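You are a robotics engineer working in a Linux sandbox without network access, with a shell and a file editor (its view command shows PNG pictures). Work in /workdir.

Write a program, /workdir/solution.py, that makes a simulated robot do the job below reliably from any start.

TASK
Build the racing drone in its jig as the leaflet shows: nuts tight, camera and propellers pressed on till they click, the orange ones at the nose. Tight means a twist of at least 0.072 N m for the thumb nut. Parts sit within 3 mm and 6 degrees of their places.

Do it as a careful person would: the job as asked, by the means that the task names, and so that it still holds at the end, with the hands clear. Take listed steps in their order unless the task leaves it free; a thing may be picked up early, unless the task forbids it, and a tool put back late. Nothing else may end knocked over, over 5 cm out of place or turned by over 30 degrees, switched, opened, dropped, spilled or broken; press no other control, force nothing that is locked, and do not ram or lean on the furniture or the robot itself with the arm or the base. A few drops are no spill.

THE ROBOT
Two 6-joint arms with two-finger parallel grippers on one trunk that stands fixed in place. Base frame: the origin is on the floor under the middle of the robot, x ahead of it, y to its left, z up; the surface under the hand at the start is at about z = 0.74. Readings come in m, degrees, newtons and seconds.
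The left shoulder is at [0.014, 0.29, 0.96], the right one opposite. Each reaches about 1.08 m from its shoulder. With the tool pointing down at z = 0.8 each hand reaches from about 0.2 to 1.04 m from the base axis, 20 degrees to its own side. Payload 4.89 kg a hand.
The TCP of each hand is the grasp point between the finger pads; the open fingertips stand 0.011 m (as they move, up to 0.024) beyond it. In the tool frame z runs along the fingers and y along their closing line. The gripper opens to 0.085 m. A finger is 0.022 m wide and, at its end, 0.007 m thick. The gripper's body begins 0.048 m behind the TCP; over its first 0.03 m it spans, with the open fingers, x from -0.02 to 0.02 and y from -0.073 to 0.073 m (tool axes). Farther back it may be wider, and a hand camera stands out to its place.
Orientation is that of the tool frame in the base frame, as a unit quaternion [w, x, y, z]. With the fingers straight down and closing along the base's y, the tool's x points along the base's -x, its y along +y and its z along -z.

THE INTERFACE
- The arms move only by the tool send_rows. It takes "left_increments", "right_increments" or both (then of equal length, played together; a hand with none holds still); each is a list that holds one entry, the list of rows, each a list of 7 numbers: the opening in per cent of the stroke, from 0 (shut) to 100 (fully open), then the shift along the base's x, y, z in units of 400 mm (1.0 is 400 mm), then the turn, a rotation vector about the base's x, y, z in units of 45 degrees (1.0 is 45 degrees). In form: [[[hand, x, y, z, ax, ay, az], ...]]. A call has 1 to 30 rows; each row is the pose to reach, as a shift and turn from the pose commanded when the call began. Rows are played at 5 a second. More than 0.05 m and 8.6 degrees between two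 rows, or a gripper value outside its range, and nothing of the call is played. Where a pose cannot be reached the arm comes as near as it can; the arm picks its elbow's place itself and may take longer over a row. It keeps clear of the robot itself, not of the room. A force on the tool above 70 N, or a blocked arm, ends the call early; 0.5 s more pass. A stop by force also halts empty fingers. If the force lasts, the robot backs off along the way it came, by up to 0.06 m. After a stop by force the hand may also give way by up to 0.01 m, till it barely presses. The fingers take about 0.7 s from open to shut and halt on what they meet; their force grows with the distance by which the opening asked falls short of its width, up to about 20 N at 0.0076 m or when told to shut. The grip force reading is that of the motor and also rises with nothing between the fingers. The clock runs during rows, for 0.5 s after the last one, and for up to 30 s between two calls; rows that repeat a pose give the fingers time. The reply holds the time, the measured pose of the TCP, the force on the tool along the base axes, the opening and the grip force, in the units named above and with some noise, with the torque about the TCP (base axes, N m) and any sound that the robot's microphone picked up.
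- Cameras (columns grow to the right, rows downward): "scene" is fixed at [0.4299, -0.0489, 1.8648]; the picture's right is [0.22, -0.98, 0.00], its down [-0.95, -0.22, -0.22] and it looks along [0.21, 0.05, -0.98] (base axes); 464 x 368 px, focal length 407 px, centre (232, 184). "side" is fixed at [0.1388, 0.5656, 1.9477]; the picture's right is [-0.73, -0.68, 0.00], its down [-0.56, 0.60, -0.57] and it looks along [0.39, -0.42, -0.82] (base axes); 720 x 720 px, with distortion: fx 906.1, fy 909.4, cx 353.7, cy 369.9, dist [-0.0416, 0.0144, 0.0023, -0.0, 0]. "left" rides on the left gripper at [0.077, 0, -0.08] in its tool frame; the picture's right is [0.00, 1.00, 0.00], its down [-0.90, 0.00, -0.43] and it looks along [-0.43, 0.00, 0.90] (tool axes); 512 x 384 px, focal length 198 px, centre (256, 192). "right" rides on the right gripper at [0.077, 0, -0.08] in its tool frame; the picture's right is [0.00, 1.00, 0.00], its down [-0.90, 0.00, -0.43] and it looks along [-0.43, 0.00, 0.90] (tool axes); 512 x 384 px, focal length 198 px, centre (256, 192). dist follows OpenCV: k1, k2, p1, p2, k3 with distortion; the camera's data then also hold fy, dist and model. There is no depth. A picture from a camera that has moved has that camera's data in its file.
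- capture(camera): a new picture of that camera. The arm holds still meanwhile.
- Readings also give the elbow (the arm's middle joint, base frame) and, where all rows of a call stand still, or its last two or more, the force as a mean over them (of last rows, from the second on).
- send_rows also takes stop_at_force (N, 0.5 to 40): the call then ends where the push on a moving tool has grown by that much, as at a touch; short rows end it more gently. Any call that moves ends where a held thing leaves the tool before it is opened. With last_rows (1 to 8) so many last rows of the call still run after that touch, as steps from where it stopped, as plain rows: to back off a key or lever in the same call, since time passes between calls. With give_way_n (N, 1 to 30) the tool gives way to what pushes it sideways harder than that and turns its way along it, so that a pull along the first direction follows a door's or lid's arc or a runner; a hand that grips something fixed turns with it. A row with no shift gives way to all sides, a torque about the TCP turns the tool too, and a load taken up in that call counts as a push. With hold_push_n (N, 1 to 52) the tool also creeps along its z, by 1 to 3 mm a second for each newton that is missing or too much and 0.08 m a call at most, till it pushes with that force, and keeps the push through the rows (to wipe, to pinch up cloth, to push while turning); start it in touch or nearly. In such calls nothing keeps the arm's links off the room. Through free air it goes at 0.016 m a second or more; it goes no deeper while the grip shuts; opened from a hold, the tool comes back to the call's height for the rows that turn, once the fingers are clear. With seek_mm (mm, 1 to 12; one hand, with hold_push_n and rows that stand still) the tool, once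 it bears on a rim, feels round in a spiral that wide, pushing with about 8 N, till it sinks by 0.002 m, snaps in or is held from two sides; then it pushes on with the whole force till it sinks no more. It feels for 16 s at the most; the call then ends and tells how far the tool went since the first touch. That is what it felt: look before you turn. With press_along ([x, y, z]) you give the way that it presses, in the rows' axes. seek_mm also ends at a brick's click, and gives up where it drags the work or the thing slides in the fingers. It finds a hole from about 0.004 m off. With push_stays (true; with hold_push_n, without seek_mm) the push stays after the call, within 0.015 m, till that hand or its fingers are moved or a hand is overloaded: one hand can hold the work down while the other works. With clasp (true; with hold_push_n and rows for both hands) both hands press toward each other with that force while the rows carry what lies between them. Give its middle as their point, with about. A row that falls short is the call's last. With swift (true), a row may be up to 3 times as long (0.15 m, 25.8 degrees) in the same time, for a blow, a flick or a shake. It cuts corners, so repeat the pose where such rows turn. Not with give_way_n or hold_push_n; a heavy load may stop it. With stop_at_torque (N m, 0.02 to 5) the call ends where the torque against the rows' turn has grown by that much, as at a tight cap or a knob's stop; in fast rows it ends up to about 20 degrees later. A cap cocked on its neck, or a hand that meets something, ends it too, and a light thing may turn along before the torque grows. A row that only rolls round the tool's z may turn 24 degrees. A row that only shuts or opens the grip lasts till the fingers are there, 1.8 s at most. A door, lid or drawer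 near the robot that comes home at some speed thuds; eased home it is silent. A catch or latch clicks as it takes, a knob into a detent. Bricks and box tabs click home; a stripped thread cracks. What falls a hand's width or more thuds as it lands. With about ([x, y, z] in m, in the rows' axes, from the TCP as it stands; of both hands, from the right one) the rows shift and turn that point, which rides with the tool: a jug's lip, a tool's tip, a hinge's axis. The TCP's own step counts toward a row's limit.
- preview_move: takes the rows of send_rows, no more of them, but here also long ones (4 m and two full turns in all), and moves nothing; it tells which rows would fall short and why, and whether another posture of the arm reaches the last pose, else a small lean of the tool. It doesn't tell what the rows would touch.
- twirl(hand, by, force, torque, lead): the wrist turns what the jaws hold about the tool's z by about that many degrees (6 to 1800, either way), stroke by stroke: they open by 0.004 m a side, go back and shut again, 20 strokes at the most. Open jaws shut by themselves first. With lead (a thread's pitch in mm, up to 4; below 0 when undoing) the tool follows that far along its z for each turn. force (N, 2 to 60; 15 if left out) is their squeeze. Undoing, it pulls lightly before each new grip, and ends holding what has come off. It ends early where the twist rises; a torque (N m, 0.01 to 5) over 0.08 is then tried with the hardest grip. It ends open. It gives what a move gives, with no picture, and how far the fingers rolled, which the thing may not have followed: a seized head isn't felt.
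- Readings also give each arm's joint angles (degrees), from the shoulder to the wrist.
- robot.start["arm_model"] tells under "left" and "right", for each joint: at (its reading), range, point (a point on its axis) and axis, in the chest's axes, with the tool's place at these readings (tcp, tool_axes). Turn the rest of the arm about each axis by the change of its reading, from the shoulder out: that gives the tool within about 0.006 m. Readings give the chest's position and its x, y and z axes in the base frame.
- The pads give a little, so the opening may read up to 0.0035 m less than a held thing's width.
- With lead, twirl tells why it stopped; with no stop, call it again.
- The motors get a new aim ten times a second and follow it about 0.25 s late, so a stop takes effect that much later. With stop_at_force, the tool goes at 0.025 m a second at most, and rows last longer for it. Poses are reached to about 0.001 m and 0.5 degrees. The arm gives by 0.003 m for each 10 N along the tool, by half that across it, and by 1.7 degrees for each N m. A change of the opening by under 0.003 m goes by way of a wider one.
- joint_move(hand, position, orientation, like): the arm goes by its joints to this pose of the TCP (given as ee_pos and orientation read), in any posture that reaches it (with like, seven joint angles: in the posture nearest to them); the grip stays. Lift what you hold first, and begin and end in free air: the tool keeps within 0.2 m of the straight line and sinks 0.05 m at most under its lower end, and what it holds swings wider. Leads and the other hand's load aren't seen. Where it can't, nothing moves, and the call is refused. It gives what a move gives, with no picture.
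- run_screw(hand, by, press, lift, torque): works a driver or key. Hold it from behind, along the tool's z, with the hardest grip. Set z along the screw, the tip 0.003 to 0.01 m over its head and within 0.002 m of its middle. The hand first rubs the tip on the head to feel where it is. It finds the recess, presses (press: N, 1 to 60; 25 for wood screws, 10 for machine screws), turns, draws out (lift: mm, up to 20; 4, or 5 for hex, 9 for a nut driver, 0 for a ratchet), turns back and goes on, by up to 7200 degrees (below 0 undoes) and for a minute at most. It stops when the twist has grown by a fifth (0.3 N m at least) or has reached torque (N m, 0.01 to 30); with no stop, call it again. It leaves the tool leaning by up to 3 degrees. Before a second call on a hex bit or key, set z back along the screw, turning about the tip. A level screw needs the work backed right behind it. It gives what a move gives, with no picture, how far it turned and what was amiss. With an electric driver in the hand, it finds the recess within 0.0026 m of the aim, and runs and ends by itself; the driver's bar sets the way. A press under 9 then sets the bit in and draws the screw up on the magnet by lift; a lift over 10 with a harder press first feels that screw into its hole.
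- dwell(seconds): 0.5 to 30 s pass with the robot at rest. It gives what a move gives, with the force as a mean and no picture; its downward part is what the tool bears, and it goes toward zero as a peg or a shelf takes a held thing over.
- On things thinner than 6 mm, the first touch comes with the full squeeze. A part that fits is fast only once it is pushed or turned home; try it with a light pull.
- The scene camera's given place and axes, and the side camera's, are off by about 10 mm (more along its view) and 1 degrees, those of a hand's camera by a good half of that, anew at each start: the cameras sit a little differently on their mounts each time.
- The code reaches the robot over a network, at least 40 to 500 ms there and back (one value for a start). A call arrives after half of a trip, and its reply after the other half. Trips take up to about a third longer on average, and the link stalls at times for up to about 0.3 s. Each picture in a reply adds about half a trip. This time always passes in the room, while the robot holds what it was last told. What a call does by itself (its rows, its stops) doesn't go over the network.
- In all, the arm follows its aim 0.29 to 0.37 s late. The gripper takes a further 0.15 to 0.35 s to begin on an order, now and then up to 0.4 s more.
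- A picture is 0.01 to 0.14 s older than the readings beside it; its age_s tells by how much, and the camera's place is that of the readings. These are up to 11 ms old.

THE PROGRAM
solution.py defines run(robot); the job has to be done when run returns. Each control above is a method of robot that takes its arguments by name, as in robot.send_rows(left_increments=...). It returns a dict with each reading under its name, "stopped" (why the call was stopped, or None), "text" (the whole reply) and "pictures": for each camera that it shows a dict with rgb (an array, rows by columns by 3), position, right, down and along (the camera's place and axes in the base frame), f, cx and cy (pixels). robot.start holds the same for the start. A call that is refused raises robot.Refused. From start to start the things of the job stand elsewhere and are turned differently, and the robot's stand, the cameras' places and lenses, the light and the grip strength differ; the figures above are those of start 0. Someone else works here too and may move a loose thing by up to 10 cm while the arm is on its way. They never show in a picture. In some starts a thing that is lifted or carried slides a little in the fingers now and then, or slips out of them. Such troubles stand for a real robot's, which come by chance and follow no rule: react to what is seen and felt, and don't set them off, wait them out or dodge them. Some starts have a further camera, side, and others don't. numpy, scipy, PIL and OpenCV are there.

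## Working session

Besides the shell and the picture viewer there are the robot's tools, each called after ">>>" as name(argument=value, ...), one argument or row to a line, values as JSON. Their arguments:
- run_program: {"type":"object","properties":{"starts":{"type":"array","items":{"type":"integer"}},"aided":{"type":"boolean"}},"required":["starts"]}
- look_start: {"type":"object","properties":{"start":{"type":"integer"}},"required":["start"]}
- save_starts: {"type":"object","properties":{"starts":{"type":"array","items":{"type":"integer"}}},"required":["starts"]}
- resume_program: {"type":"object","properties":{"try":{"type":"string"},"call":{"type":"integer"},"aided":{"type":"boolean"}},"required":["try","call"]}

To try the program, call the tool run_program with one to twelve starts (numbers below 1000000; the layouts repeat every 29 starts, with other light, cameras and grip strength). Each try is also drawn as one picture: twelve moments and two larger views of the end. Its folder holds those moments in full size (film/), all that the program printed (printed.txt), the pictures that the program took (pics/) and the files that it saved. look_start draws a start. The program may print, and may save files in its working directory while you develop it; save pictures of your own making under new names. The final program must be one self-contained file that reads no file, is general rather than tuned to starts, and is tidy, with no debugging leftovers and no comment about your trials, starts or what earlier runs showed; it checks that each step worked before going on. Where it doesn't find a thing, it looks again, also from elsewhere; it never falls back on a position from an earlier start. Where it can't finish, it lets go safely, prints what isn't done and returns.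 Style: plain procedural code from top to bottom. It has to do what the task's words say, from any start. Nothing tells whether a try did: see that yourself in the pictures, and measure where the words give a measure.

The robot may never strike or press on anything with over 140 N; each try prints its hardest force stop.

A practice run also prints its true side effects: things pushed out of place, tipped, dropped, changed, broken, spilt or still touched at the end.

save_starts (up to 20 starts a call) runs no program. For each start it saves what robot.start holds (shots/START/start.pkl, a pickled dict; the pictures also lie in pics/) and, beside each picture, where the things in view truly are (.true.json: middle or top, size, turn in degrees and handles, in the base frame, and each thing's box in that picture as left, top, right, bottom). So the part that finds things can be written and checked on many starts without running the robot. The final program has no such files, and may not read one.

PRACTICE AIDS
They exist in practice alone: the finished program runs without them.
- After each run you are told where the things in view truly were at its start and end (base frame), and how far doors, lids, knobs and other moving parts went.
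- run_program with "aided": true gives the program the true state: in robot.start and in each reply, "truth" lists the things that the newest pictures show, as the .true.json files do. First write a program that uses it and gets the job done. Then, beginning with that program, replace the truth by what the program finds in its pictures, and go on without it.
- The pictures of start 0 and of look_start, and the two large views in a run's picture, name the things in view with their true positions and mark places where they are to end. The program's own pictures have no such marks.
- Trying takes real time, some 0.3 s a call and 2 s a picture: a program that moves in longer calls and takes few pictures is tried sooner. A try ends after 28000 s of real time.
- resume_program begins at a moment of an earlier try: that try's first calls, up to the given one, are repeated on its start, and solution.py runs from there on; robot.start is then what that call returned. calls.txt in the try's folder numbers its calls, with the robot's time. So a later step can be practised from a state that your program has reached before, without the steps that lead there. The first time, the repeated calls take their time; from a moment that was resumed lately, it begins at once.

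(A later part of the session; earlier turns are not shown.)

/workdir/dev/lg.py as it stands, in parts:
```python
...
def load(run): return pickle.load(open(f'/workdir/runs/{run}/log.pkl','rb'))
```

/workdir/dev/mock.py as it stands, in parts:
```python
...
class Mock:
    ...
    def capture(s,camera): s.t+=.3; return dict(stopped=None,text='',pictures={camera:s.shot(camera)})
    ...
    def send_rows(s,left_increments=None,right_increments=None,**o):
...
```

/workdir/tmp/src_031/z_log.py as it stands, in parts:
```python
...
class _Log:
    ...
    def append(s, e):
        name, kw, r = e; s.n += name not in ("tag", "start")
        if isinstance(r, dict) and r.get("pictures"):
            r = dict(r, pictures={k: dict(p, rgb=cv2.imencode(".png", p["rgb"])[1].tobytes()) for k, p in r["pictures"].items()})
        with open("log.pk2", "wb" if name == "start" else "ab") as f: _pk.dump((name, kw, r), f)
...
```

>>> run_program(
  starts=[232,233,234,235,236,237,238,239,240,241,243,245],
)

```text
start 232: the program ran to its end; ended at 1818 s after 812 calls; force stops 0; side effects: none; picture: runs/031_start232/film.png
truly, at the start (base frame, m): motor arm middle [0.512, 0.198, 0.757], turned -40.0 degrees; motor arm middle [0.931, 0.011, 0.757], turned 73.0 degrees; motor arm middle [0.541, 0.053, 0.757], turned 119.0 degrees; motor arm middle [0.83, 0.197, 0.757], turned -99.0 degrees; speed controller middle [0.595, 0.331, 0.744], turned -158.0 degrees; flight controller middle [0.749, 0.29, 0.744], turned -82.0 degrees; standoff middle [0.755, -0.493, 0.755], turned 158.0 degrees; standoff middle [0.916, -0.085, 0.755], turned 137.0 degrees; standoff middle [0.759, -0.407, 0.755], turned -163.0 degrees; standoff middle [0.631, -0.269,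 0.755], turned 124.0 degrees; top plate middle [0.642, -0.458, 0.745], turned 137.0 degrees; push-on propeller middle [0.599, -0.194, 0.748], turned -166.0 degrees; push-on propeller middle [0.788, -0.232, 0.748], turned -87.0 degrees; push-on propeller middle [0.728, -0.237, 0.748], turned -102.0 degrees; push-on propeller middle [0.834, -0.252, 0.748], turned -88.0 degrees; thumb nut middle [0.971, -0.272, 0.745], turned 157.0 degrees
truly, at the end (base frame, m): motor arm middle [0.821, -0.084, 0.782], turned -46.0 degrees; motor arm middle [0.712, 0.024, 0.782], turned 135.0 degrees; motor arm middle [0.82, 0.025, 0.782], turned 46.0 degrees; motor arm middle [0.713, -0.085, 0.782], turned -135.0 degrees; speed controller middle [0.777, -0.03, 0.776], turned -89.0 degrees; flight controller middle [0.767, -0.03, 0.785], turned -89.0 degrees; standoff middle [0.801, -0.064, 0.786], turned 156.0 degrees; standoff middle [0.733, -0.064, 0.786], turned 136.0 degrees; standoff middle [0.733, 0.004, 0.786], turned -158.0 degrees; standoff middle [0.8, 0.004, 0.786], turned 124.0 degrees; top plate middle [0.767, -0.03, 0.806], turned 90.0 degrees; push-on propeller middle [0.678, 0.058, 0.799], turned 135.0 degrees; push-on propeller middle [0.854, 0.059, 0.799], turned -135.0 degrees; push-on propeller middle [0.679, -0.119, 0.799], turned -135.0 degrees; push-on propeller middle [0.855, -0.119, 0.799], turned -45.0 degrees; thumb nut middle [0.733, -0.064, 0.809], turned 144.0 degrees
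The drone is built.

start 233: the program ran to its end; ended at 1436 s after 656 calls; force stops 0; side effects: none; picture: runs/031_start233/film.png
truly, at the start (base frame, m): motor arm middle [0.6, 0.128, 0.757], turned -30.0 degrees; motor arm middle [0.702, 0.175, 0.757], turned 85.0 degrees; motor arm middle [0.518, -0.045, 0.757], turned -129.0 degrees; motor arm middle [0.833, 0.122, 0.757], turned -178.0 degrees; speed controller middle [0.669, 0.325, 0.744], turned 146.0 degrees; flight controller middle [0.968, 0.226, 0.744], turned -79.0 degrees; standoff middle [0.865, -0.09, 0.755], turned 24.0 degrees; standoff middle [0.665, -0.212, 0.755], turned -63.0 degrees; standoff middle [0.899, -0.065, 0.755], turned 118.0 degrees; standoff middle [0.681, -0.179, 0.763], turned -80.0 degrees; top plate middle [0.573, -0.297, 0.745], turned -170.0 degrees; push-on propeller middle [0.65, -0.298, 0.748], turned -93.0 degrees; push-on propeller middle [0.748, -0.326, 0.748], turned -82.0 degrees; push-on propeller middle [0.693, -0.31, 0.748], turned -90.0 degrees; push-on propeller middle [0.805, -0.323, 0.748], turned -83.0 degrees; thumb nut middle [0.933, -0.322, 0.745], turned -68.0 degrees
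truly, at the end (base frame, m): motor arm middle [0.771, -0.025, 0.782], turned 45.0 degrees; motor arm middle [0.662, -0.025, 0.782], turned 136.0 degrees; motor arm middle [0.771, -0.134, 0.782], turned -45.0 degrees; motor arm middle [0.663, -0.134, 0.782], turned -135.0 degrees; speed controller middle [0.727, -0.08, 0.776], turned -90.0 degrees; flight controller middle [0.717, -0.08, 0.785], turned -90.0 degrees; standoff middle [0.683, -0.114, 0.786], turned 23.0 degrees; standoff middle [0.683, -0.046, 0.786], turned -57.0 degrees; standoff middle [0.751, -0.113, 0.786], turned 116.0 degrees; standoff middle [0.75, -0.046, 0.786], turned -75.0 degrees; top plate middle [0.716, -0.08, 0.806], turned -90.0 degrees; push-on propeller middle [0.629, -0.168, 0.799], turned -135.0 degrees; push-on propeller middle [0.805, -0.167, 0.799], turned -45.0 degrees; push-on propeller middle [0.628, 0.008, 0.799], turned -44.0 degrees; push-on propeller middle [0.805, 0.008, 0.799], turned -135.0 degrees; thumb nut middle [0.683, -0.046, 0.809], turned -102.0 degrees
The drone is built.

start 234: the program ran to its end; ended at 1382 s after 627 calls; force stops 0; side effects: none; picture: runs/031_start234/film.png
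truly, at the start (base frame, m): motor arm middle [0.589, 0.17, 0.757], turned -76.0 degrees; motor arm middle [0.448, 0.253, 0.757], turned 36.0 degrees; motor arm middle [0.474, 0.122, 0.757], turned 90.0 degrees; motor arm middle [0.698, 0.207, 0.757], turned 178.0 degrees; speed controller middle [0.427, -0.047, 0.744], turned 110.0 degrees; flight controller middle [0.715, 0.27, 0.744], turned 58.0 degrees; standoff middle [0.415, -0.296, 0.755], turned 154.0 degrees; standoff middle [0.466, -0.286, 0.755], turned 125.0 degrees; standoff middle [0.747, -0.485, 0.755], turned -37.0 degrees; standoff middle [0.797, -0.281, 0.755], turned 155.0 degrees; top plate middle [0.47, -0.525, 0.745], turned -96.0 degrees; push-on propeller middle [0.521, -0.357, 0.748], turned -14.0 degrees; push-on propeller middle [0.629, -0.336, 0.748], turned -86.0 degrees; push-on propeller middle [0.561, -0.201, 0.748], turned -2.0 degrees; push-on propeller middle [0.695, -0.286, 0.748], turned -97.0 degrees; thumb nut middle [0.696, -0.409, 0.745], turned 56.0 degrees
truly, at the end (base frame, m): motor arm middle [0.562, -0.134, 0.782], turned -135.0 degrees; motor arm middle [0.671, -0.135, 0.782], turned -45.0 degrees; motor arm middle [0.671, -0.026, 0.782], turned 44.0 degrees; motor arm middle [0.563, -0.025, 0.782], turned 135.0 degrees; speed controller middle [0.627, -0.08, 0.776], turned -90.0 degrees; flight controller middle [0.617, -0.08, 0.785], turned -90.0 degrees; standoff middle [0.651, -0.046, 0.786], turned 156.0 degrees; standoff middle [0.583, -0.113, 0.786], turned 112.0 degrees; standoff middle [0.651, -0.114, 0.786], turned -21.0 degrees; standoff middle [0.583, -0.046, 0.786], turned 160.0 degrees; top plate middle [0.617, -0.08, 0.806], turned -90.0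 degrees; push-on propeller middle [0.529, 0.009, 0.799], turned -45.0 degrees; push-on propeller middle [0.704, -0.168, 0.799], turned -45.0 degrees; push-on propeller middle [0.528, -0.167, 0.799], turned 45.0 degrees; push-on propeller middle [0.705, 0.007, 0.799], turned -135.0 degrees; thumb nut middle [0.651, -0.046, 0.809], turned 33.0 degrees
The drone is built.

start 235: the program ran to its end; ended at 1305 s after 608 calls; force stops 0; side effects: none; picture: runs/031_start235/film.png
truly, at the start (base frame, m): motor arm middle [0.516, 0.255, 0.757], turned 157.0 degrees; motor arm middle [0.954, 0.409, 0.757], turned -95.0 degrees; motor arm middle [0.817, 0.463, 0.757], turned -146.0 degrees; motor arm middle [0.782, 0.261, 0.757], turned -67.0 degrees; speed controller middle [0.511, 0.132, 0.744], turned -16.0 degrees; flight controller middle [0.591, 0.387, 0.744], turned -90.0 degrees; standoff middle [0.673, -0.431, 0.755], turned -105.0 degrees; standoff middle [0.65, -0.349, 0.765], turned 12.0 degrees; standoff middle [0.653, -0.103, 0.746], turned -174.0 degrees; standoff middle [0.6, -0.244, 0.755], turned -18.0 degrees; top plate middle [0.637, -0.334, 0.745], turned -90.0 degrees; push-on propeller middle [0.533, -0.194, 0.748], turned 79.0 degrees; push-on propeller middle [0.694, -0.193, 0.748], turned -102.0 degrees; push-on propeller middle [0.637, -0.196, 0.748], turned -87.0 degrees; push-on propeller middle [0.747, -0.247, 0.748], turned -84.0 degrees; thumb nut middle [0.863, -0.232, 0.745], turned -23.0 degrees
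truly, at the end (base frame, m): motor arm middle [0.721, 0.074, 0.782], turned 45.0 degrees; motor arm middle [0.613, 0.075, 0.782], turned 134.0 degrees; motor arm middle [0.612, -0.034, 0.782], turned -135.0 degrees; motor arm middle [0.721, -0.034, 0.782], turned -45.0 degrees; speed controller middle [0.676, 0.021, 0.776], turned -90.0 degrees; flight controller middle [0.667, 0.021, 0.785], turned -90.0 degrees; standoff middle [0.632, -0.013, 0.786], turned -95.0 degrees; standoff middle [0.633, 0.055, 0.786], turned 7.0 degrees; standoff middle [0.701, -0.014, 0.786], turned -95.0 degrees; standoff middle [0.701, 0.054, 0.786], turned -21.0 degrees; top plate middle [0.666, 0.02, 0.806], turned -90.0 degrees; push-on propeller middle [0.578, -0.068, 0.799], turned 45.0 degrees; push-on propeller middle [0.755, 0.108, 0.799], turned -135.0 degrees; push-on propeller middle [0.58, 0.109, 0.799], turned -45.0 degrees; push-on propeller middle [0.755, -0.068, 0.799], turned -45.0 degrees; thumb nut middle [0.632, -0.014, 0.809], turned -34.0 degrees
The drone is built.

start 236: the program ran to its end; ended at 1679 s after 869 calls; force stops 0; side effects: none; picture: runs/031_start236/film.png
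truly, at the start (base frame, m): motor arm middle [0.934, 0.402, 0.757], turned 33.0 degrees; motor arm middle [0.837, 0.215, 0.757], turned 76.0 degrees; motor arm middle [0.567, 0.302, 0.757], turned 105.0 degrees; motor arm middle [0.88, 0.039, 0.757], turned 75.0 degrees; speed controller middle [0.721, 0.397, 0.744], turned 7.0 degrees; flight controller middle [0.831, 0.461, 0.744], turned 45.0 degrees; standoff middle [0.74, -0.052, 0.763], turned -156.0 degrees; standoff middle [0.931, -0.362, 0.755], turned 65.0 degrees; standoff middle [0.931, -0.298, 0.755], turned -26.0 degrees; standoff middle [0.633, -0.12, 0.755], turned 165.0 degrees; top plate middle [0.611, -0.368, 0.745], turned 25.0 degrees; push-on propeller middle [0.513, -0.174, 0.748], turned -166.0 degrees; push-on propeller middle [0.746, -0.198, 0.748], turned -91.0 degrees; push-on propeller middle [0.598, -0.267, 0.748], turned 9.0 degrees; push-on propeller middle [0.708, -0.259, 0.748], turned -92.0 degrees; thumb nut middle [0.925, -0.23, 0.745], turned -74.0 degrees
truly, at the end (base frame, m): motor arm middle [0.773, -0.034, 0.782], turned -43.0 degrees; motor arm middle [0.663, -0.035, 0.782], turned -135.0 degrees; motor arm middle [0.662, 0.074, 0.782], turned 136.0 degrees; motor arm middle [0.772, 0.074, 0.782], turned 45.0 degrees; speed controller middle [0.728, 0.019, 0.775], turned -91.0 degrees; flight controller middle [0.718, 0.019, 0.784], turned -91.0 degrees; standoff middle [0.751, 0.053, 0.786], turned -168.0 degrees; standoff middle [0.751, -0.015, 0.786], turned 56.0 degrees; standoff middle [0.683, -0.015, 0.786], turned -28.0 degrees; standoff middle [0.683, 0.054, 0.786], turned 173.0 degrees; top plate middle [0.718, 0.019, 0.806], turned 90.0 degrees; push-on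 propeller middle [0.513, -0.174, 0.748], turned -166.0 degrees; push-on propeller middle [0.513, -0.034, 0.748], turned -90.0 degrees; push-on propeller middle [0.598, -0.267, 0.748], turned 9.0 degrees; push-on propeller middle [0.708, -0.259, 0.748], turned -92.0 degrees; thumb nut middle [0.683, -0.015, 0.809], turned -161.0 degrees
Not done: 1 x nut not put on; 2 x teal propeller not put on; 2 x orange propeller not put on

start 237: the program ran to its end; ended at 1224 s after 619 calls; force stops 0; side effects: none; picture: runs/031_start237/film.png
truly, at the start (base frame, m): motor arm middle [0.442, 0.158, 0.757], turned -51.0 degrees; motor arm middle [0.512, 0.368, 0.757], turned -174.0 degrees; motor arm middle [0.592, 0.17, 0.757], turned 97.0 degrees; motor arm middle [0.679, 0.221, 0.757], turned 122.0 degrees; speed controller middle [0.737, 0.349, 0.744], turned 48.0 degrees; flight controller middle [0.408, 0.314, 0.744], turned -94.0 degrees; standoff middle [0.798, 0.097, 0.755], turned -140.0 degrees; standoff middle [0.66, -0.474, 0.755], turned -53.0 degrees; standoff middle [0.747, -0.486, 0.755], turned -21.0 degrees; standoff middle [0.882, -0.374, 0.755], turned 83.0 degrees; top plate middle [0.411, -0.388, 0.745], turned 69.0 degrees; push-on propeller middle [0.468, -0.234, 0.748], turned -31.0 degrees; push-on propeller middle [0.649, -0.278, 0.748], turned -98.0 degrees; push-on propeller middle [0.583, -0.274, 0.748], turned -74.0 degrees; push-on propeller middle [0.709, -0.28, 0.748], turned -97.0 degrees; thumb nut middle [0.725, -0.381, 0.745], turned 117.0 degrees
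truly, at the end (base frame, m): motor arm middle [0.671, -0.084, 0.782], turned -45.0 degrees; motor arm middle [0.562, 0.024, 0.782], turned 136.0 degrees; motor arm middle [0.671, 0.024, 0.782], turned 45.0 degrees; motor arm middle [0.563, -0.084, 0.782], turned -135.0 degrees; speed controller middle [0.627, -0.031, 0.776], turned -90.0 degrees; flight controller middle [0.617, -0.031, 0.785], turned -90.0 degrees; standoff middle [0.651, 0.004, 0.786], turned -147.0 degrees; standoff middle [0.583, -0.064, 0.786], turned -54.0 degrees; standoff middle [0.65, -0.064, 0.786], turned -20.0 degrees; standoff middle [0.583, 0.004, 0.786], turned 76.0 degrees; top plate middle [0.617, -0.03, 0.806], turned 90.0 degrees; push-on propeller middle [0.528, 0.057, 0.799], turned -45.0 degrees; push-on propeller middle [0.705, 0.057, 0.799], turned -135.0 degrees; push-on propeller middle [0.529, -0.118, 0.799], turned -135.0 degrees; push-on propeller middle [0.705, -0.118, 0.799], turned -45.0 degrees; thumb nut middle [0.651, 0.004, 0.809], turned 80.0 degrees
The drone is built.

start 238: the program ran to its end; ended at 1613 s after 670 calls; force stops 0; side effects: none; picture: runs/031_start238/film.png
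truly, at the start (base frame, m): motor arm middle [0.402, 0.125, 0.757], turned 137.0 degrees; motor arm middle [0.585, 0.246, 0.757], turned -96.0 degrees; motor arm middle [0.679, 0.341, 0.757], turned 92.0 degrees; motor arm middle [0.77, 0.265, 0.757], turned 72.0 degrees; speed controller middle [0.57, 0.417, 0.744], turned 154.0 degrees; flight controller middle [0.518, 0.237, 0.744], turned -153.0 degrees; standoff middle [0.767, -0.082, 0.755], turned 105.0 degrees; standoff middle [0.517, -0.052, 0.763], turned 161.0 degrees; standoff middle [0.5, -0.171, 0.755], turned 99.0 degrees; standoff middle [0.699, -0.483, 0.755], turned -162.0 degrees; top plate middle [0.546, -0.362, 0.745], turned -115.0 degrees; push-on propeller middle [0.557, -0.187, 0.748], turned -94.0 degrees; push-on propeller middle [0.641, -0.175, 0.748], turned -85.0 degrees; push-on propeller middle [0.598, -0.198, 0.748], turned -89.0 degrees; push-on propeller middle [0.688, -0.208, 0.748], turned -83.0 degrees; thumb nut middle [0.749, -0.334, 0.745], turned -71.0 degrees
truly, at the end (base frame, m): motor arm middle [0.563, -0.035, 0.782], turned -134.0 degrees; motor arm middle [0.672, -0.034, 0.782], turned -44.0 degrees; motor arm middle [0.562, 0.075, 0.782], turned 135.0 degrees; motor arm middle [0.671, 0.074, 0.782], turned 45.0 degrees; speed controller middle [0.628, 0.02, 0.776], turned -90.0 degrees; flight controller middle [0.618, 0.02, 0.785], turned -90.0 degrees; standoff middle [0.583, -0.014, 0.786], turned 114.0 degrees; standoff middle [0.651, 0.054, 0.786], turned 156.0 degrees; standoff middle [0.583, 0.055, 0.786], turned 94.0 degrees; standoff middle [0.651, -0.014, 0.786], turned -172.0 degrees; top plate middle [0.617, 0.02, 0.806], turned -90.0 degrees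; push-on propeller middle [0.53, -0.069, 0.799], turned -135.0 degrees; push-on propeller middle [0.705, 0.108, 0.799], turned -135.0 degrees; push-on propeller middle [0.528, 0.109, 0.799], turned -45.0 degrees; push-on propeller middle [0.706, -0.067, 0.799], turned -45.0 degrees; thumb nut middle [0.583, 0.054, 0.809], turned -71.0 degrees
The drone is built.

start 239: the program ran to its end; ended at 1498 s after 702 calls; force stops 0; side effects: none; picture: runs/031_start239/film.png
truly, at the start (base frame, m): motor arm middle [0.586, 0.278, 0.757], turned -108.0 degrees; motor arm middle [0.692, 0.259, 0.757], turned 101.0 degrees; motor arm middle [0.761, 0.313, 0.757], turned 89.0 degrees; motor arm middle [0.76, 0.155, 0.757], turned 7.0 degrees; speed controller middle [0.429, 0.073, 0.744], turned -31.0 degrees; flight controller middle [0.478, 0.307, 0.744], turned 9.0 degrees; standoff middle [0.76, 0.08, 0.763], turned -120.0 degrees; standoff middle [0.648, -0.389, 0.755], turned -49.0 degrees; standoff middle [0.651, -0.065, 0.763], turned 139.0 degrees; standoff middle [0.942, -0.257, 0.755], turned -82.0 degrees; top plate middle [0.508, -0.311, 0.745], turned -110.0 degrees; push-on propeller middle [0.504, -0.1, 0.748], turned 67.0 degrees; push-on propeller middle [0.588, -0.173, 0.748], turned -74.0 degrees; push-on propeller middle [0.688, -0.179, 0.748], turned -84.0 degrees; push-on propeller middle [0.744, -0.176, 0.748], turned -84.0 degrees; thumb nut middle [0.756, -0.337, 0.745], turned -83.0 degrees
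truly, at the end (base frame, m): motor arm middle [0.613, -0.034, 0.782], turned -135.0 degrees; motor arm middle [0.721, 0.074, 0.782], turned 45.0 degrees; motor arm middle [0.613, 0.074, 0.782], turned 135.0 degrees; motor arm middle [0.721, -0.034, 0.782], turned -44.0 degrees; speed controller middle [0.677, 0.02, 0.776], turned -91.0 degrees; flight controller middle [0.667, 0.02, 0.785], turned -91.0 degrees; standoff middle [0.701, 0.054, 0.786], turned -112.0 degrees; standoff middle [0.633, -0.014, 0.786], turned -45.0 degrees; standoff middle [0.633, 0.054, 0.786], turned 158.0 degrees; standoff middle [0.701, -0.014, 0.786], turned -81.0 degrees; top plate middle [0.666, 0.02, 0.806], turned -90.0 degrees; push-on propeller middle [0.579, -0.068, 0.799], turned 45.0 degrees; push-on propeller middle [0.756, -0.068, 0.799], turned -45.0 degrees; push-on propeller middle [0.579, 0.108, 0.799], turned -45.0 degrees; push-on propeller middle [0.755, 0.108, 0.799], turned -135.0 degrees; thumb nut middle [0.633, 0.054, 0.809], turned -91.0 degrees
The drone is built.

start 240: the program ran to its end; ended at 1401 s after 709 calls; force stops 0; side effects: none; picture: runs/031_start240/film.png
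truly, at the start (base frame, m): motor arm middle [0.63, 0.223, 0.757], turned 122.0 degrees; motor arm middle [0.531, 0.337, 0.757], turned 173.0 degrees; motor arm middle [0.797, 0.352, 0.757], turned -133.0 degrees; motor arm middle [0.712, 0.215, 0.757], turned 88.0 degrees; speed controller middle [0.399, 0.228, 0.744], turned 107.0 degrees; flight controller middle [0.522, 0.099, 0.744], turned 142.0 degrees; standoff middle [0.445, -0.083, 0.755], turned -58.0 degrees; standoff middle [0.757, -0.503, 0.755], turned 121.0 degrees; standoff middle [0.688, -0.167, 0.763], turned -144.0 degrees; standoff middle [0.62, -0.392, 0.755], turned 124.0 degrees; top plate middle [0.493, -0.487, 0.745], turned 113.0 degrees; push-on propeller middle [0.396, -0.165, 0.748], turned -54.0 degrees; push-on propeller middle [0.631, -0.268, 0.748], turned -90.0 degrees; push-on propeller middle [0.568, -0.273, 0.748], turned -113.0 degrees; push-on propeller middle [0.695, -0.309, 0.748], turned -97.0 degrees; thumb nut middle [0.662, -0.429, 0.745], turned -61.0 degrees
truly, at the end (base frame, m): motor arm middle [0.563, -0.025, 0.782], turned 136.0 degrees; motor arm middle [0.671, -0.134, 0.782], turned -45.0 degrees; motor arm middle [0.562, -0.133, 0.782], turned -136.0 degrees; motor arm middle [0.671, -0.025, 0.782], turned 46.0 degrees; speed controller middle [0.628, -0.079, 0.776], turned -90.0 degrees; flight controller middle [0.617, -0.08, 0.785], turned -90.0 degrees; standoff middle [0.651, -0.046, 0.786], turned -67.0 degrees; standoff middle [0.651, -0.114, 0.786], turned 109.0 degrees; standoff middle [0.583, -0.045, 0.786], turned -144.0 degrees; standoff middle [0.583, -0.113, 0.786], turned 116.0 degrees; top plate middle [0.618, -0.079, 0.806], turned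 90.0 degrees; push-on propeller middle [0.529, 0.008, 0.799], turned -45.0 degrees; push-on propeller middle [0.705, 0.009, 0.799], turned -135.0 degrees; push-on propeller middle [0.528, -0.166, 0.799], turned -135.0 degrees; push-on propeller middle [0.705, -0.167, 0.799], turned -45.0 degrees; thumb nut middle [0.651, -0.046, 0.809], turned -87.0 degrees
The drone is built.

start 241: the program ran to its end; ended at 1592 s after 723 calls; force stops 0; side effects: none; picture: runs/031_start241/film.png
truly, at the start (base frame, m): motor arm middle [0.854, 0.05, 0.757], turned 104.0 degrees; motor arm middle [0.913, 0.398, 0.757], turned 174.0 degrees; motor arm middle [0.527, 0.008, 0.757], turned 63.0 degrees; motor arm middle [0.502, 0.16, 0.757], turned 47.0 degrees; speed controller middle [0.727, 0.302, 0.744], turned -88.0 degrees; flight controller middle [0.795, 0.179, 0.744], turned 48.0 degrees; standoff middle [0.576, -0.112, 0.755], turned -87.0 degrees; standoff middle [0.88, -0.306, 0.765], turned -81.0 degrees; standoff middle [0.949, -0.249, 0.755], turned -164.0 degrees; standoff middle [0.481, -0.198, 0.755], turned -131.0 degrees; top plate middle [0.728, -0.456, 0.745], turned 8.0 degrees; push-on propeller middle [0.585, -0.256, 0.748], turned -86.0 degrees; push-on propeller middle [0.749, -0.263, 0.748], turned -98.0 degrees; push-on propeller middle [0.663, -0.282, 0.748], turned -94.0 degrees; push-on propeller middle [0.798, -0.251, 0.748], turned -90.0 degrees; thumb nut middle [0.766, -0.366, 0.745], turned 33.0 degrees
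truly, at the end (base frame, m): motor arm middle [0.662, 0.025, 0.782], turned 135.0 degrees; motor arm middle [0.662, -0.085, 0.782], turned -135.0 degrees; motor arm middle [0.771, 0.024, 0.782], turned 44.0 degrees; motor arm middle [0.771, -0.084, 0.782], turned -45.0 degrees; speed controller middle [0.727, -0.03, 0.776], turned -90.0 degrees; flight controller middle [0.717, -0.03, 0.785], turned -90.0 degrees; standoff middle [0.683, 0.005, 0.786], turned -93.0 degrees; standoff middle [0.682, -0.064, 0.786], turned -86.0 degrees; standoff middle [0.75, -0.064, 0.786], turned -157.0 degrees; standoff middle [0.751, 0.004, 0.786], turned -132.0 degrees; top plate middle [0.717, -0.03, 0.806], turned 89.0 degrees; push-on propeller middle [0.629, 0.059, 0.799], turned -45.0 degrees; push-on propeller middle [0.806, 0.057, 0.799], turned -135.0 degrees; push-on propeller middle [0.628, -0.118, 0.799], turned -135.0 degrees; push-on propeller middle [0.804, -0.118, 0.799], turned -45.0 degrees; thumb nut middle [0.751, 0.004, 0.809], turned -7.0 degrees
The drone is built.

start 243: the program ran to its end; ended at 1324 s after 633 calls; force stops 0; side effects: none; picture: runs/031_start243/film.png
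truly, at the start (base frame, m): motor arm middle [0.603, 0.285, 0.757], turned 93.0 degrees; motor arm middle [0.499, 0.277, 0.757], turned -23.0 degrees; motor arm middle [0.735, 0.437, 0.757], turned -171.0 degrees; motor arm middle [0.767, 0.274, 0.757], turned 99.0 degrees; speed controller middle [0.679, 0.239, 0.744], turned -57.0 degrees; flight controller middle [0.852, 0.346, 0.744], turned -80.0 degrees; standoff middle [0.862, -0.286, 0.755], turned 180.0 degrees; standoff middle [0.719, -0.049, 0.763], turned 39.0 degrees; standoff middle [0.62, -0.055, 0.763], turned -16.0 degrees; standoff middle [0.822, 0.002, 0.755], turned -79.0 degrees; top plate middle [0.521, -0.377, 0.745], turned -14.0 degrees; push-on propeller middle [0.479, -0.124, 0.748], turned 64.0 degrees; push-on propeller middle [0.685, -0.226, 0.748], turned -90.0 degrees; push-on propeller middle [0.619, -0.2, 0.748], turned 56.0 degrees; push-on propeller middle [0.747, -0.22, 0.748], turned 85.0 degrees; thumb nut middle [0.632, -0.335, 0.745], turned 168.0 degrees
truly, at the end (base frame, m): motor arm middle [0.612, -0.034, 0.782], turned -134.0 degrees; motor arm middle [0.72, -0.034, 0.782], turned -45.0 degrees; motor arm middle [0.612, 0.076, 0.782], turned 135.0 degrees; motor arm middle [0.722, 0.075, 0.782], turned 44.0 degrees; speed controller middle [0.677, 0.02, 0.776], turned -90.0 degrees; flight controller middle [0.667, 0.02, 0.785], turned -90.0 degrees; standoff middle [0.7, -0.013, 0.786], turned -176.0 degrees; standoff middle [0.633, 0.055, 0.786], turned 72.0 degrees; standoff middle [0.701, 0.054, 0.786], turned -23.0 degrees; standoff middle [0.632, -0.013, 0.786], turned -83.0 degrees; top plate middle [0.666, 0.021, 0.806], turned -91.0 degrees; push-on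 propeller middle [0.578, 0.109, 0.799], turned 135.0 degrees; push-on propeller middle [0.756, 0.108, 0.799], turned -135.0 degrees; push-on propeller middle [0.579, -0.069, 0.799], turned 45.0 degrees; push-on propeller middle [0.754, -0.068, 0.799], turned 135.0 degrees; thumb nut middle [0.701, 0.054, 0.809], turned 139.0 degrees
The drone is built.

start 245: the program ran to its end; ended at 1245 s after 615 calls; force stops 0; side effects: none; picture: runs/031_start245/film.png
truly, at the start (base frame, m): motor arm middle [0.679, 0.206, 0.757], turned -105.0 degrees; motor arm middle [0.436, 0.273, 0.757], turned -10.0 degrees; motor arm middle [0.677, 0.37, 0.757], turned -1.0 degrees; motor arm middle [0.826, 0.158, 0.757], turned 99.0 degrees; speed controller middle [0.49, 0.092, 0.744], turned -52.0 degrees; flight controller middle [0.874, 0.268, 0.744], turned 149.0 degrees; standoff middle [0.571, -0.017, 0.755], turned -68.0 degrees; standoff middle [0.632, -0.005, 0.763], turned -166.0 degrees; standoff middle [0.557, -0.116, 0.755], turned 76.0 degrees; standoff middle [0.592, -0.483, 0.765], turned -117.0 degrees; top plate middle [0.58, -0.487, 0.745], turned 34.0 degrees; push-on propeller middle [0.626, -0.239, 0.748], turned -77.0 degrees; push-on propeller middle [0.741, -0.241, 0.748], turned -98.0 degrees; push-on propeller middle [0.693, -0.268, 0.748], turned -89.0 degrees; push-on propeller middle [0.802, -0.273, 0.748], turned -77.0 degrees; thumb nut middle [0.799, -0.375, 0.745], turned -110.0 degrees
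truly, at the end (base frame, m): motor arm middle [0.663, -0.084, 0.782], turned -135.0 degrees; motor arm middle [0.772, -0.084, 0.782], turned -44.0 degrees; motor arm middle [0.663, 0.024, 0.782], turned 135.0 degrees; motor arm middle [0.771, 0.025, 0.782], turned 45.0 degrees; speed controller middle [0.727, -0.03, 0.776], turned -90.0 degrees; flight controller middle [0.717, -0.03, 0.785], turned -90.0 degrees; standoff middle [0.751, 0.004, 0.786], turned -70.0 degrees; standoff middle [0.683, 0.004, 0.786], turned -169.0 degrees; standoff middle [0.683, -0.064, 0.786], turned 79.0 degrees; standoff middle [0.751, -0.063, 0.786], turned -112.0 degrees; top plate middle [0.717, -0.029, 0.806], turned 90.0 degrees; push-on propeller middle [0.629, 0.058, 0.799], turned -45.0 degrees; push-on propeller middle [0.804, 0.059, 0.799], turned -135.0 degrees; push-on propeller middle [0.629, -0.118, 0.799], turned -135.0 degrees; push-on propeller middle [0.806, -0.117, 0.799], turned -45.0 degrees; thumb nut middle [0.683, 0.004, 0.809], turned -108.0 degrees
The drone is built.
```

```bash
cd /workdir; for d in runs/031_start*; do echo "$d: lost $(grep -c 'left the tool' $d/calls.txt) thud $(grep -c thud $d/calls.txt)"; done; ls runs/031_start236 | head; ls runs/031_start236/pics | wc -l; head -5 runs/031_start236/calls.txt | cut -c1-400; grep -nE "left the tool|thud" runs/031_start236/calls.txt | cut -c1-400; cat dev/pics.py
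```

```text
runs/031_start232: lost 0 thud 0
runs/031_start233: lost 0 thud 0
runs/031_start234: lost 0 thud 0
runs/031_start235: lost 0 thud 0
runs/031_start236: lost 0 thud 0
runs/031_start237: lost 0 thud 0
runs/031_start238: lost 0 thud 0
runs/031_start239: lost 0 thud 0
runs/031_start240: lost 0 thud 0
runs/031_start241: lost 0 thud 0
runs/031_start243: lost 0 thud 0
runs/031_start245: lost 0 thud 0
calls.txt
film
film.png
pics
printed.txt
solution.py
398
1 2.3 s send_rows
2 4.1 s send_rows
3 7.5 s send_rows
4 7.7 s capture
5 12.0 s send_rows
"""pics.py RUN n1 n2 ... : montage of captures with call number in given ranges (a-b) or tag match; crop=x0,y0,x1,y1 z=zoom"""
import sys; sys.path.insert(0,'/workdir/dev')
from sol import *
run=sys.argv[1]; sel=[a for a in sys.argv[2:] if '=' not in a]; o=dict(a.split('=') for a in sys.argv[2:] if '=' in a)
ims=[]
for r in run.split(','):
  L=load(r); n=0; t=''
  for name,kw,rep in L:
    if name=='start': continue
    if name=='tag': t=rep; continue
    n+=1
    if name=='capture':
        ok=any((int(s.split('-')[0])<=n<=int(s.split('-')[-1])) if s[0].isdigit() else t.startswith(s) for s in sel)
        if ok:
            im=np.ascontiguousarray(rep['pictures'][kw['camera']]['rgb'][:,:,::-1])
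            if 'crop' in o: x0,y0,x1,y1=map(int,o['crop'].split(',')); im=im[y0:y1,x0:x1]
            z=float(o.get('z',1)); im=cv2.resize(im,None,fx=z,fy=z,interpolation=cv2.INTER_CUBIC)
            cv2.putText(im,f'{r[-2:]} {n} {t}',(3,14),0,0.45,(0,255,255),1); ims.append(im)
        t=''
c=int(o.get('c',3))
while len(ims)%c: ims.append(ims[0]*0)
cv2.imwrite('/workdir/tmp/p.png',np.vstack([np.hstack(ims[i:i+c]) for i in range(0,len(ims),c)])); print(len(ims))
```

View /workdir/runs/031_start236/film.png

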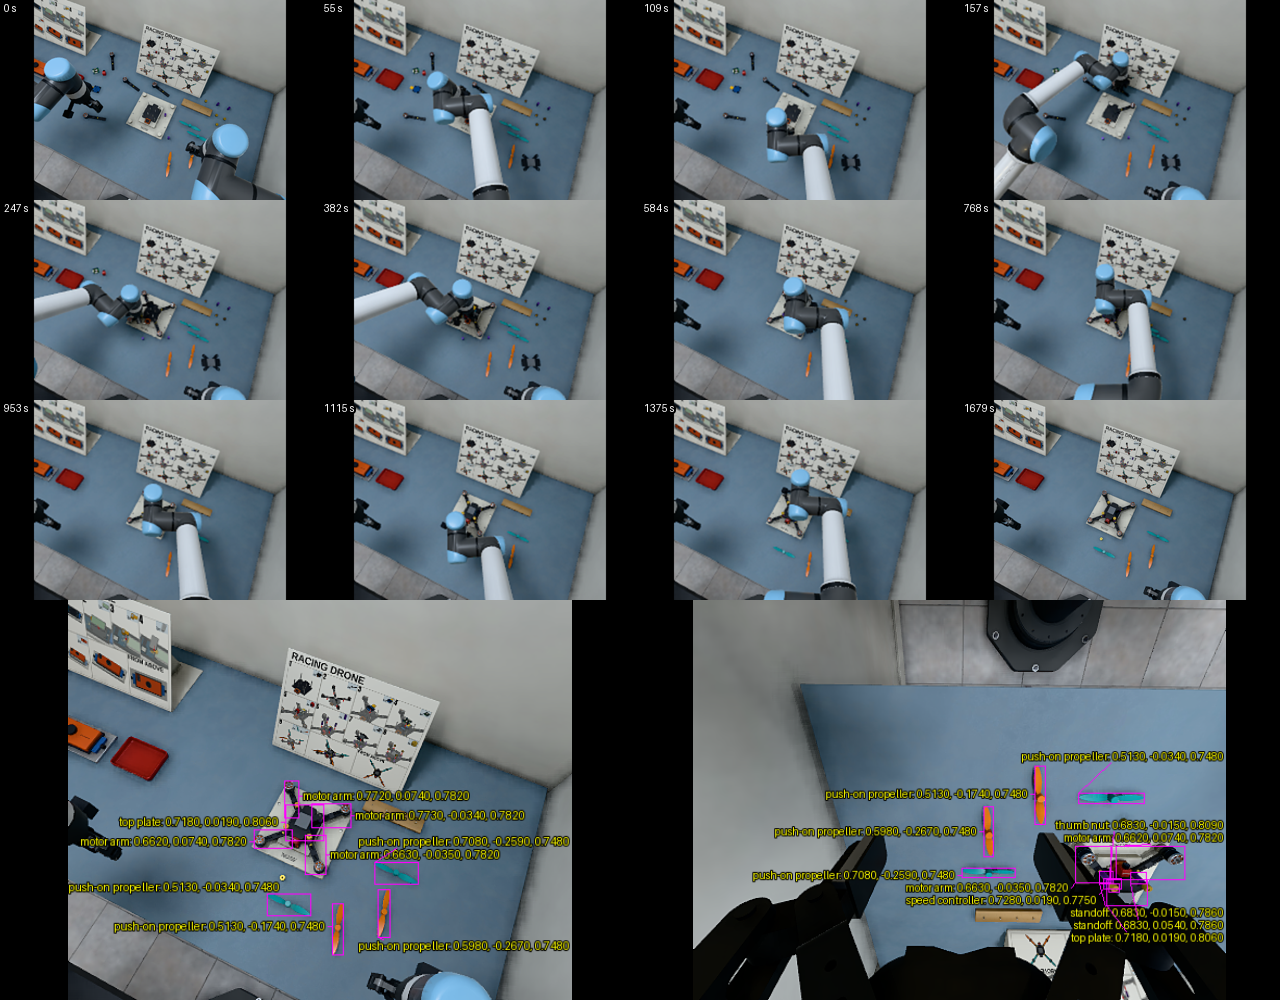

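```bash
cd /workdir && ls runs/031_start236/pics | tail -12; cat runs/031_start236/pics/$(ls runs/031_start236/pics | grep json | tail -1); echo; python3 - <<'E'
import json,glob,numpy as np
fs=sorted(glob.glob('/workdir/runs/031_start236/pics/*.json'))
calls=[l.split() for l in open('/workdir/runs/031_start236/calls.txt')]
caps=[c for c in calls if c[3]=='capture']
print(len(fs),len(caps))
off=len(fs)-len(caps)
for f,c in list(zip(fs[off:],caps))[-100:]:
    j=json.load(open(f)); print(f.split('/')[-1][:-5],c[0],c[1],np.round(np.array(j['position'])*1000).astype(int),np.round(j['right'],2))
E
```

```text
892_right.json
892_right.png
895_right.json
895_right.png
910_right.json
910_right.png
912_right.json
912_right.png
918_right.json
918_right.png
921_right.json
921_right.png
{"position": [0.7508, 0.0632, 0.9297], "right": [1.0, 0.0022, 0.0011], "down": [0.0014, -0.9024, 0.4309], "along": [0.002, -0.4309, -0.9024], "f": 198.4, "cx": 256.0, "cy": 192.0, "age_s": 0.029}
199 195
378_right 332 585.1 [675   5 957] [0.96 0.26 0.  ]
388_right 342 606.0 [765 -60 860] [ 0.57 -0.81 -0.13]
396_right 349 620.9 [627  22 930] [ 0.86 -0.5   0.  ]
398_right 351 623.6 [557  60 871] [ 0.86 -0.5   0.  ]
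404_right 357 632.3 [557  62 847] [ 0.86 -0.5   0.  ]
409_right 362 640.5 [ 583   60 1014] [ 1.   -0.   -0.01]
411_right 364 643.5 [456  40 957] [ 0.71  0.7  -0.  ]
414_right 366 648.5 [ 498 -123  957] [-0.96  0.26 -0.  ]
417_right 369 655.1 [500  67 957] [ 0.97  0.26 -0.  ]
419_right 371 659.1 [432 -46 931] [ 0.38  0.92 -0.01]
421_right 373 661.6 [463  26 873] [ 0.38  0.92 -0.01]
428_right 380 671.8 [464  28 846] [0.38 0.93 0.  ]
436_right 387 686.3 [717  98 948] [1. 0. 0.]
438_right 389 690.0 [ 787 -236  933] [ 1. -0.  0.]
440_right 391 692.6 [ 868 -234  875] [ 1. -0.  0.]
446_right 397 701.5 [ 867 -236  847] [ 1. -0.  0.]
451_right 402 709.8 [ 790  -18 1015] [ 1. -0.  0.]
453_right 404 713.0 [ 683 -137  958] [0.71 0.71 0.  ]
455_right 406 718.0 [ 727 -300  958] [-0.96  0.26  0.  ]
459_right 409 724.6 [ 727 -111  957] [ 0.97  0.26 -0.  ]
461_right 411 728.7 [ 736 -257  932] [ 1. -0.  0.]
463_right 413 731.4 [ 816 -256  873] [ 1. -0.  0.]
469_right 419 740.3 [ 816 -255  847] [ 1.  0. -0.]
472_right 422 745.7 [752 132 928] [ 1.  0. -0.]
491_right 439 812.0 [805 110 953] [ 0.71 -0.7   0.  ]
493_right 441 815.7 [ 824 -256  934] [ 0.91 -0.42  0.  ]
495_right 443 818.4 [ 898 -290  874] [ 0.91 -0.42  0.  ]
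500_right 448 825.5 [ 898 -291  847] [ 0.91 -0.42  0.  ]
503_right 451 831.3 [683 132 928] [1. 0. 0.]
523_right 469 904.5 [734 113 953] [ 0.74 -0.68  0.  ]
525_right 471 908.0 [ 852 -145  934] [ 1.   -0.09  0.  ]
527_right 473 910.7 [ 930 -154  874] [ 1.   -0.09  0.  ]
532_right 478 917.7 [ 931 -153  847] [ 1.   -0.09  0.  ]
535_right 481 922.9 [683  63 929] [ 1.   -0.01  0.  ]
553_right 498 988.5 [740  38 953] [ 0.68 -0.74  0.  ]
555_right 500 991.9 [ 783 -188  914] [ 0.5  -0.87  0.  ]
557_right 502 994.7 [ 850 -148  877] [ 0.5  -0.87  0.01]
561_right 505 1005.6 [ 860 -349  875] [-0.46 -0.89  0.  ]
563_right 507 1008.6 [ 762 -297  934] [-0.44 -0.9   0.  ]
565_right 509 1011.2 [ 796 -226  881] [-0.44 -0.9   0.  ]
569_right 513 1017.0 [ 798 -226  854] [-0.44 -0.9   0.  ]
576_right 520 1031.8 [ 782 -222  914] [-0.5  -0.87  0.  ]
578_right 522 1034.6 [ 849 -260  875] [-0.5  -0.87  0.  ]
580_right 524 1037.6 [ 782 -222  914] [-0.5  -0.87  0.  ]
582_right 526 1040.4 [ 850 -261  875] [-0.5  -0.87  0.  ]
585_right 529 1048.0 [ 638 -236  932] [0.47 0.88 0.  ]
587_right 531 1050.7 [ 679 -160  873] [0.5  0.87 0.  ]
594_right 537 1059.3 [ 678 -164  846] [0.48 0.88 0.01]
601_right 544 1075.7 [510  58 933] [ 0.96 -0.26  0.  ]
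603_right 546 1078.1 [585  34 873] [ 0.96 -0.26  0.  ]
607_right 550 1083.6 [586  33 848] [ 0.96 -0.26  0.  ]
610_right 553 1088.0 [750  62 930] [ 1.   -0.01  0.  ]
621_right 564 1111.2 [487  87 934] [ 1. -0.  0.]
623_right 566 1113.8 [569  87 873] [ 1. -0.  0.]
629_right 571 1120.9 [568  87 848] [ 1.   -0.01  0.  ]
632_right 574 1125.2 [751  62 930] [ 1.   -0.01  0.  ]
644_right 586 1149.8 [647  88 935] [ 1.  0. -0.]
646_right 588 1152.3 [567  87 874] [ 1.  0. -0.]
654_right 596 1164.3 [569  88 846] [ 1.   -0.01  0.  ]
670_right 611 1194.7 [646  87 933] [ 1.  0. -0.]
672_right 613 1197.2 [568  88 873] [ 1.  0. -0.]
676_right 617 1202.7 [568  89 846] [ 1.   -0.01 -0.  ]
679_right 620 1207.0 [750  63 929] [ 1.   -0.01 -0.  ]
691_right 632 1232.1 [488  89 932] [1. 0. 0.]
693_right 634 1234.7 [568  89 872] [1. 0. 0.]
699_right 639 1242.0 [569  89 847] [ 1. -0.  0.]
702_right 642 1246.4 [749  65 930] [ 1. -0.  0.]
713_right 653 1269.7 [649  87 932] [ 1.   -0.   -0.01]
715_right 655 1272.4 [568  88 873] [ 1. -0. -0.]
721_right 661 1281.3 [568  88 847] [ 1. -0. -0.]
737_right 676 1311.3 [489  86 934] [1. 0. 0.]
739_right 678 1313.8 [570  88 873] [1. 0. 0.]
744_right 683 1321.2 [568  88 847] [ 1. -0.  0.]
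747_right 686 1325.5 [751  62 930] [ 1. -0. -0.]
760_right 699 1352.0 [646  88 934] [ 1.  0. -0.]
762_right 701 1354.8 [565  88 874] [ 1.  0. -0.]
768_right 707 1363.6 [567  89 847] [ 1.    0.01 -0.  ]
771_right 710 1368.0 [751  65 928] [ 1.    0.01 -0.  ]
786_right 724 1399.6 [648  88 932] [ 1.    0.   -0.01]
788_right 726 1402.3 [567  87 872] [ 1.    0.   -0.01]
792_right 730 1408.0 [568  87 847] [ 1.    0.   -0.01]
808_right 746 1444.0 [646  88 933] [1. 0. 0.]
810_right 748 1446.7 [566  87 874] [1. 0. 0.]
819_right 756 1458.8 [568  88 847] [ 1.  0. -0.]
822_right 759 1463.2 [750  65 929] [ 1.  0. -0.]
835_right 772 1490.0 [488  89 933] [ 1.  0. -0.]
837_right 774 1492.7 [570  88 874] [ 1.  0. -0.]
844_right 781 1503.2 [568  88 847] [ 1.    0.01 -0.  ]
847_right 784 1507.6 [750  65 928] [1.   0.01 0.  ]
862_right 798 1539.8 [647  88 931] [ 1. -0. -0.]
864_right 800 1542.4 [569  85 872] [ 1. -0. -0.]
870_right 806 1551.2 [568  88 848] [ 1.  0. -0.]
883_right 819 1580.5 [486  89 934] [1.   0.01 0.  ]
885_right 821 1583.1 [567  88 872] [1.   0.01 0.  ]
892_right 828 1593.4 [568  88 847] [ 1.   -0.   -0.01]
895_right 831 1597.8 [751  64 929] [ 1.   -0.   -0.01]
910_right 845 1629.6 [489  88 935] [ 1.   -0.01 -0.  ]
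912_right 847 1632.3 [568  88 872] [ 1.   -0.01  0.  ]
918_right 853 1641.0 [568  88 847] [1. 0. 0.]
921_right 856 1645.3 [751  63 930] [1. 0. 0.]
```

```bash
cd /workdir && sed -n 550,566p runs/031_start236/calls.txt | tr '\n' ';'; python3 - <<'E'
import cv2,numpy as np
ims=[]
for n,crop in ((535,(176,110,336,230)),(610,(176,110,336,230)),(921,(176,110,336,230)),(553,(176,80,336,200)),(523,(176,80,336,200)),(436,(176,80,336,200))):
    im=cv2.imread(f'/workdir/runs/031_start236/pics/{n}_right.png'); x0,y0,x1,y1=crop
    im=cv2.resize(im[y0:y1+40,x0:x1],None,fx=3,fy=3,interpolation=cv2.INTER_CUBIC); cv2.putText(im,str(n),(3,14),0,.5,(0,255,255),1); ims.append(im)
cv2.imwrite('/workdir/tmp/p.png',np.vstack([np.hstack(ims[:3]),np.hstack(ims[3:])]))
E
```

```text
550 1083.6 s capture;551 1084.9 s send_rows;552 1087.8 s send_rows;553 1088.0 s capture;554 1089.7 s send_rows;555 1091.3 s send_rows;556 1092.9 s send_rows;557 1096.7 s send_rows;558 1098.9 s send_rows;559 1102.0 s send_rows;560 1105.0 s send_rows;561 1106.8 s send_rows;562 1108.6 s send_rows;563 1111.0 s send_rows;564 1111.2 s capture;565 1113.6 s send_rows;566 1113.8 s capture;
```

View /workdir/tmp/p.png

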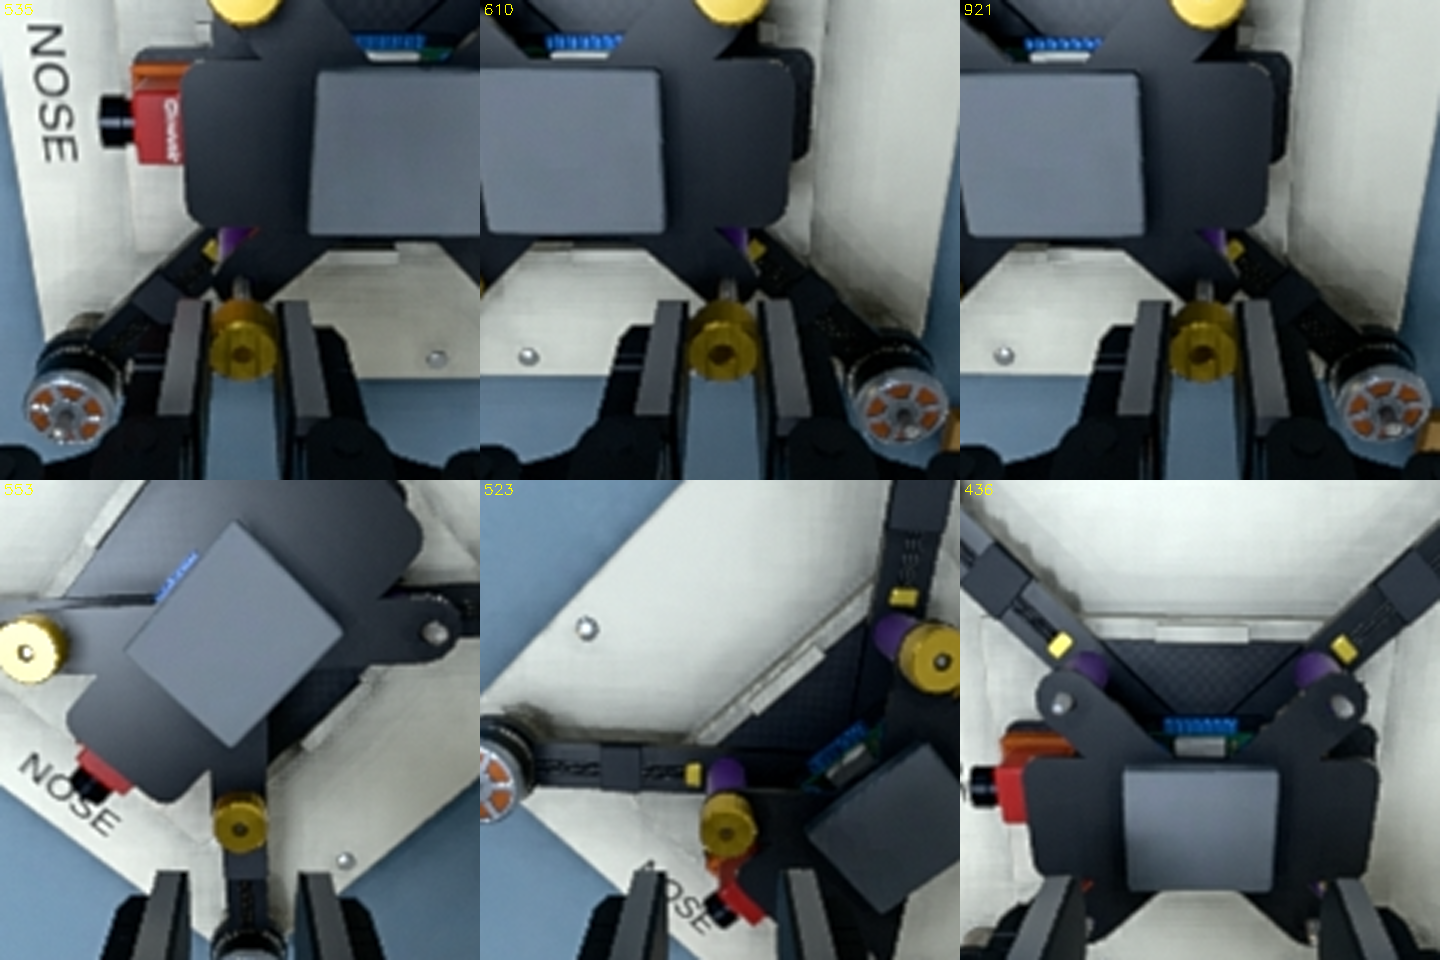

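```bash
cd /workdir && for r in 422,432 451,460 481,490 574,586 596,611 620,632 856,869; do sed -n ${r}p runs/031_start236/calls.txt | awk '{printf "%s:%s(%.1f) ", $1, substr($4,1,3), $2-p; p=$2}'; echo; done; cat > solution.py <<'E'
import numpy as np
def run(robot):
    print(robot.start["text"][:1500])
    robot.capture(camera="right")
    for k in range(3):
        r = robot.send_rows(right_increments=[[[0,0,0,-i/400,0,0,0] for i in (1,2,3,3)]], stop_at_force=3)
        print(r["right_ee_pos"], r["right_wrist_force"], r["right_finger_gap"], r["stopped"])
        robot.capture(camera="right")
E
```

```text
422:cap(745.7) 423:sen(1.7) 424:sen(1.6) 425:sen(1.6) 426:sen(1.6) 427:sen(1.6) 428:sen(3.4) 429:sen(1.8) 430:sen(1.2) 431:sen(7.5) 432:sen(7.8) 
451:cap(831.3) 452:sen(1.8) 453:sen(1.5) 454:sen(1.7) 455:sen(1.6) 456:sen(1.6) 457:sen(2.4) 458:sen(7.1) 459:sen(2.4) 460:sen(1.2) 
481:cap(922.9) 482:sen(1.7) 483:sen(1.6) 484:sen(1.6) 485:sen(1.6) 486:sen(1.6) 487:sen(3.1) 488:sen(2.0) 489:sen(1.2) 490:sen(7.2) 
574:cap(1125.2) 575:sen(1.8) 576:sen(1.6) 577:sen(1.6) 578:sen(1.6) 579:sen(3.8) 580:sen(2.0) 581:sen(3.0) 582:sen(3.0) 583:sen(2.0) 584:sen(1.8) 585:sen(2.2) 586:cap(0.2) 
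596:cap(1164.3) 597:sen(1.4) 598:sen(2.8) 599:sen(1.6) 600:sen(1.6) 601:sen(1.6) 602:sen(1.7) 603:sen(1.5) 604:sen(4.0) 605:sen(2.2) 606:sen(3.1) 607:sen(2.8) 608:sen(1.9) 609:sen(1.8) 610:sen(2.2) 611:cap(0.2) 
620:cap(1207.0) 621:sen(1.8) 622:sen(1.6) 623:sen(1.6) 624:sen(1.6) 625:sen(3.8) 626:sen(2.2) 627:sen(3.0) 628:sen(2.8) 629:sen(2.2) 630:sen(1.8) 631:sen(2.4) 632:cap(0.3) 
856:cap(1645.3) 857:sen(1.8) 858:sen(1.6) 859:sen(1.6) 860:sen(1.6) 861:sen(1.6) 862:sen(2.5) 863:sen(6.9) 864:sen(2.3) 865:sen(3.0) 866:sen(3.0) 867:sen(2.0) 868:sen(1.8) 869:sen(4.0) 
```

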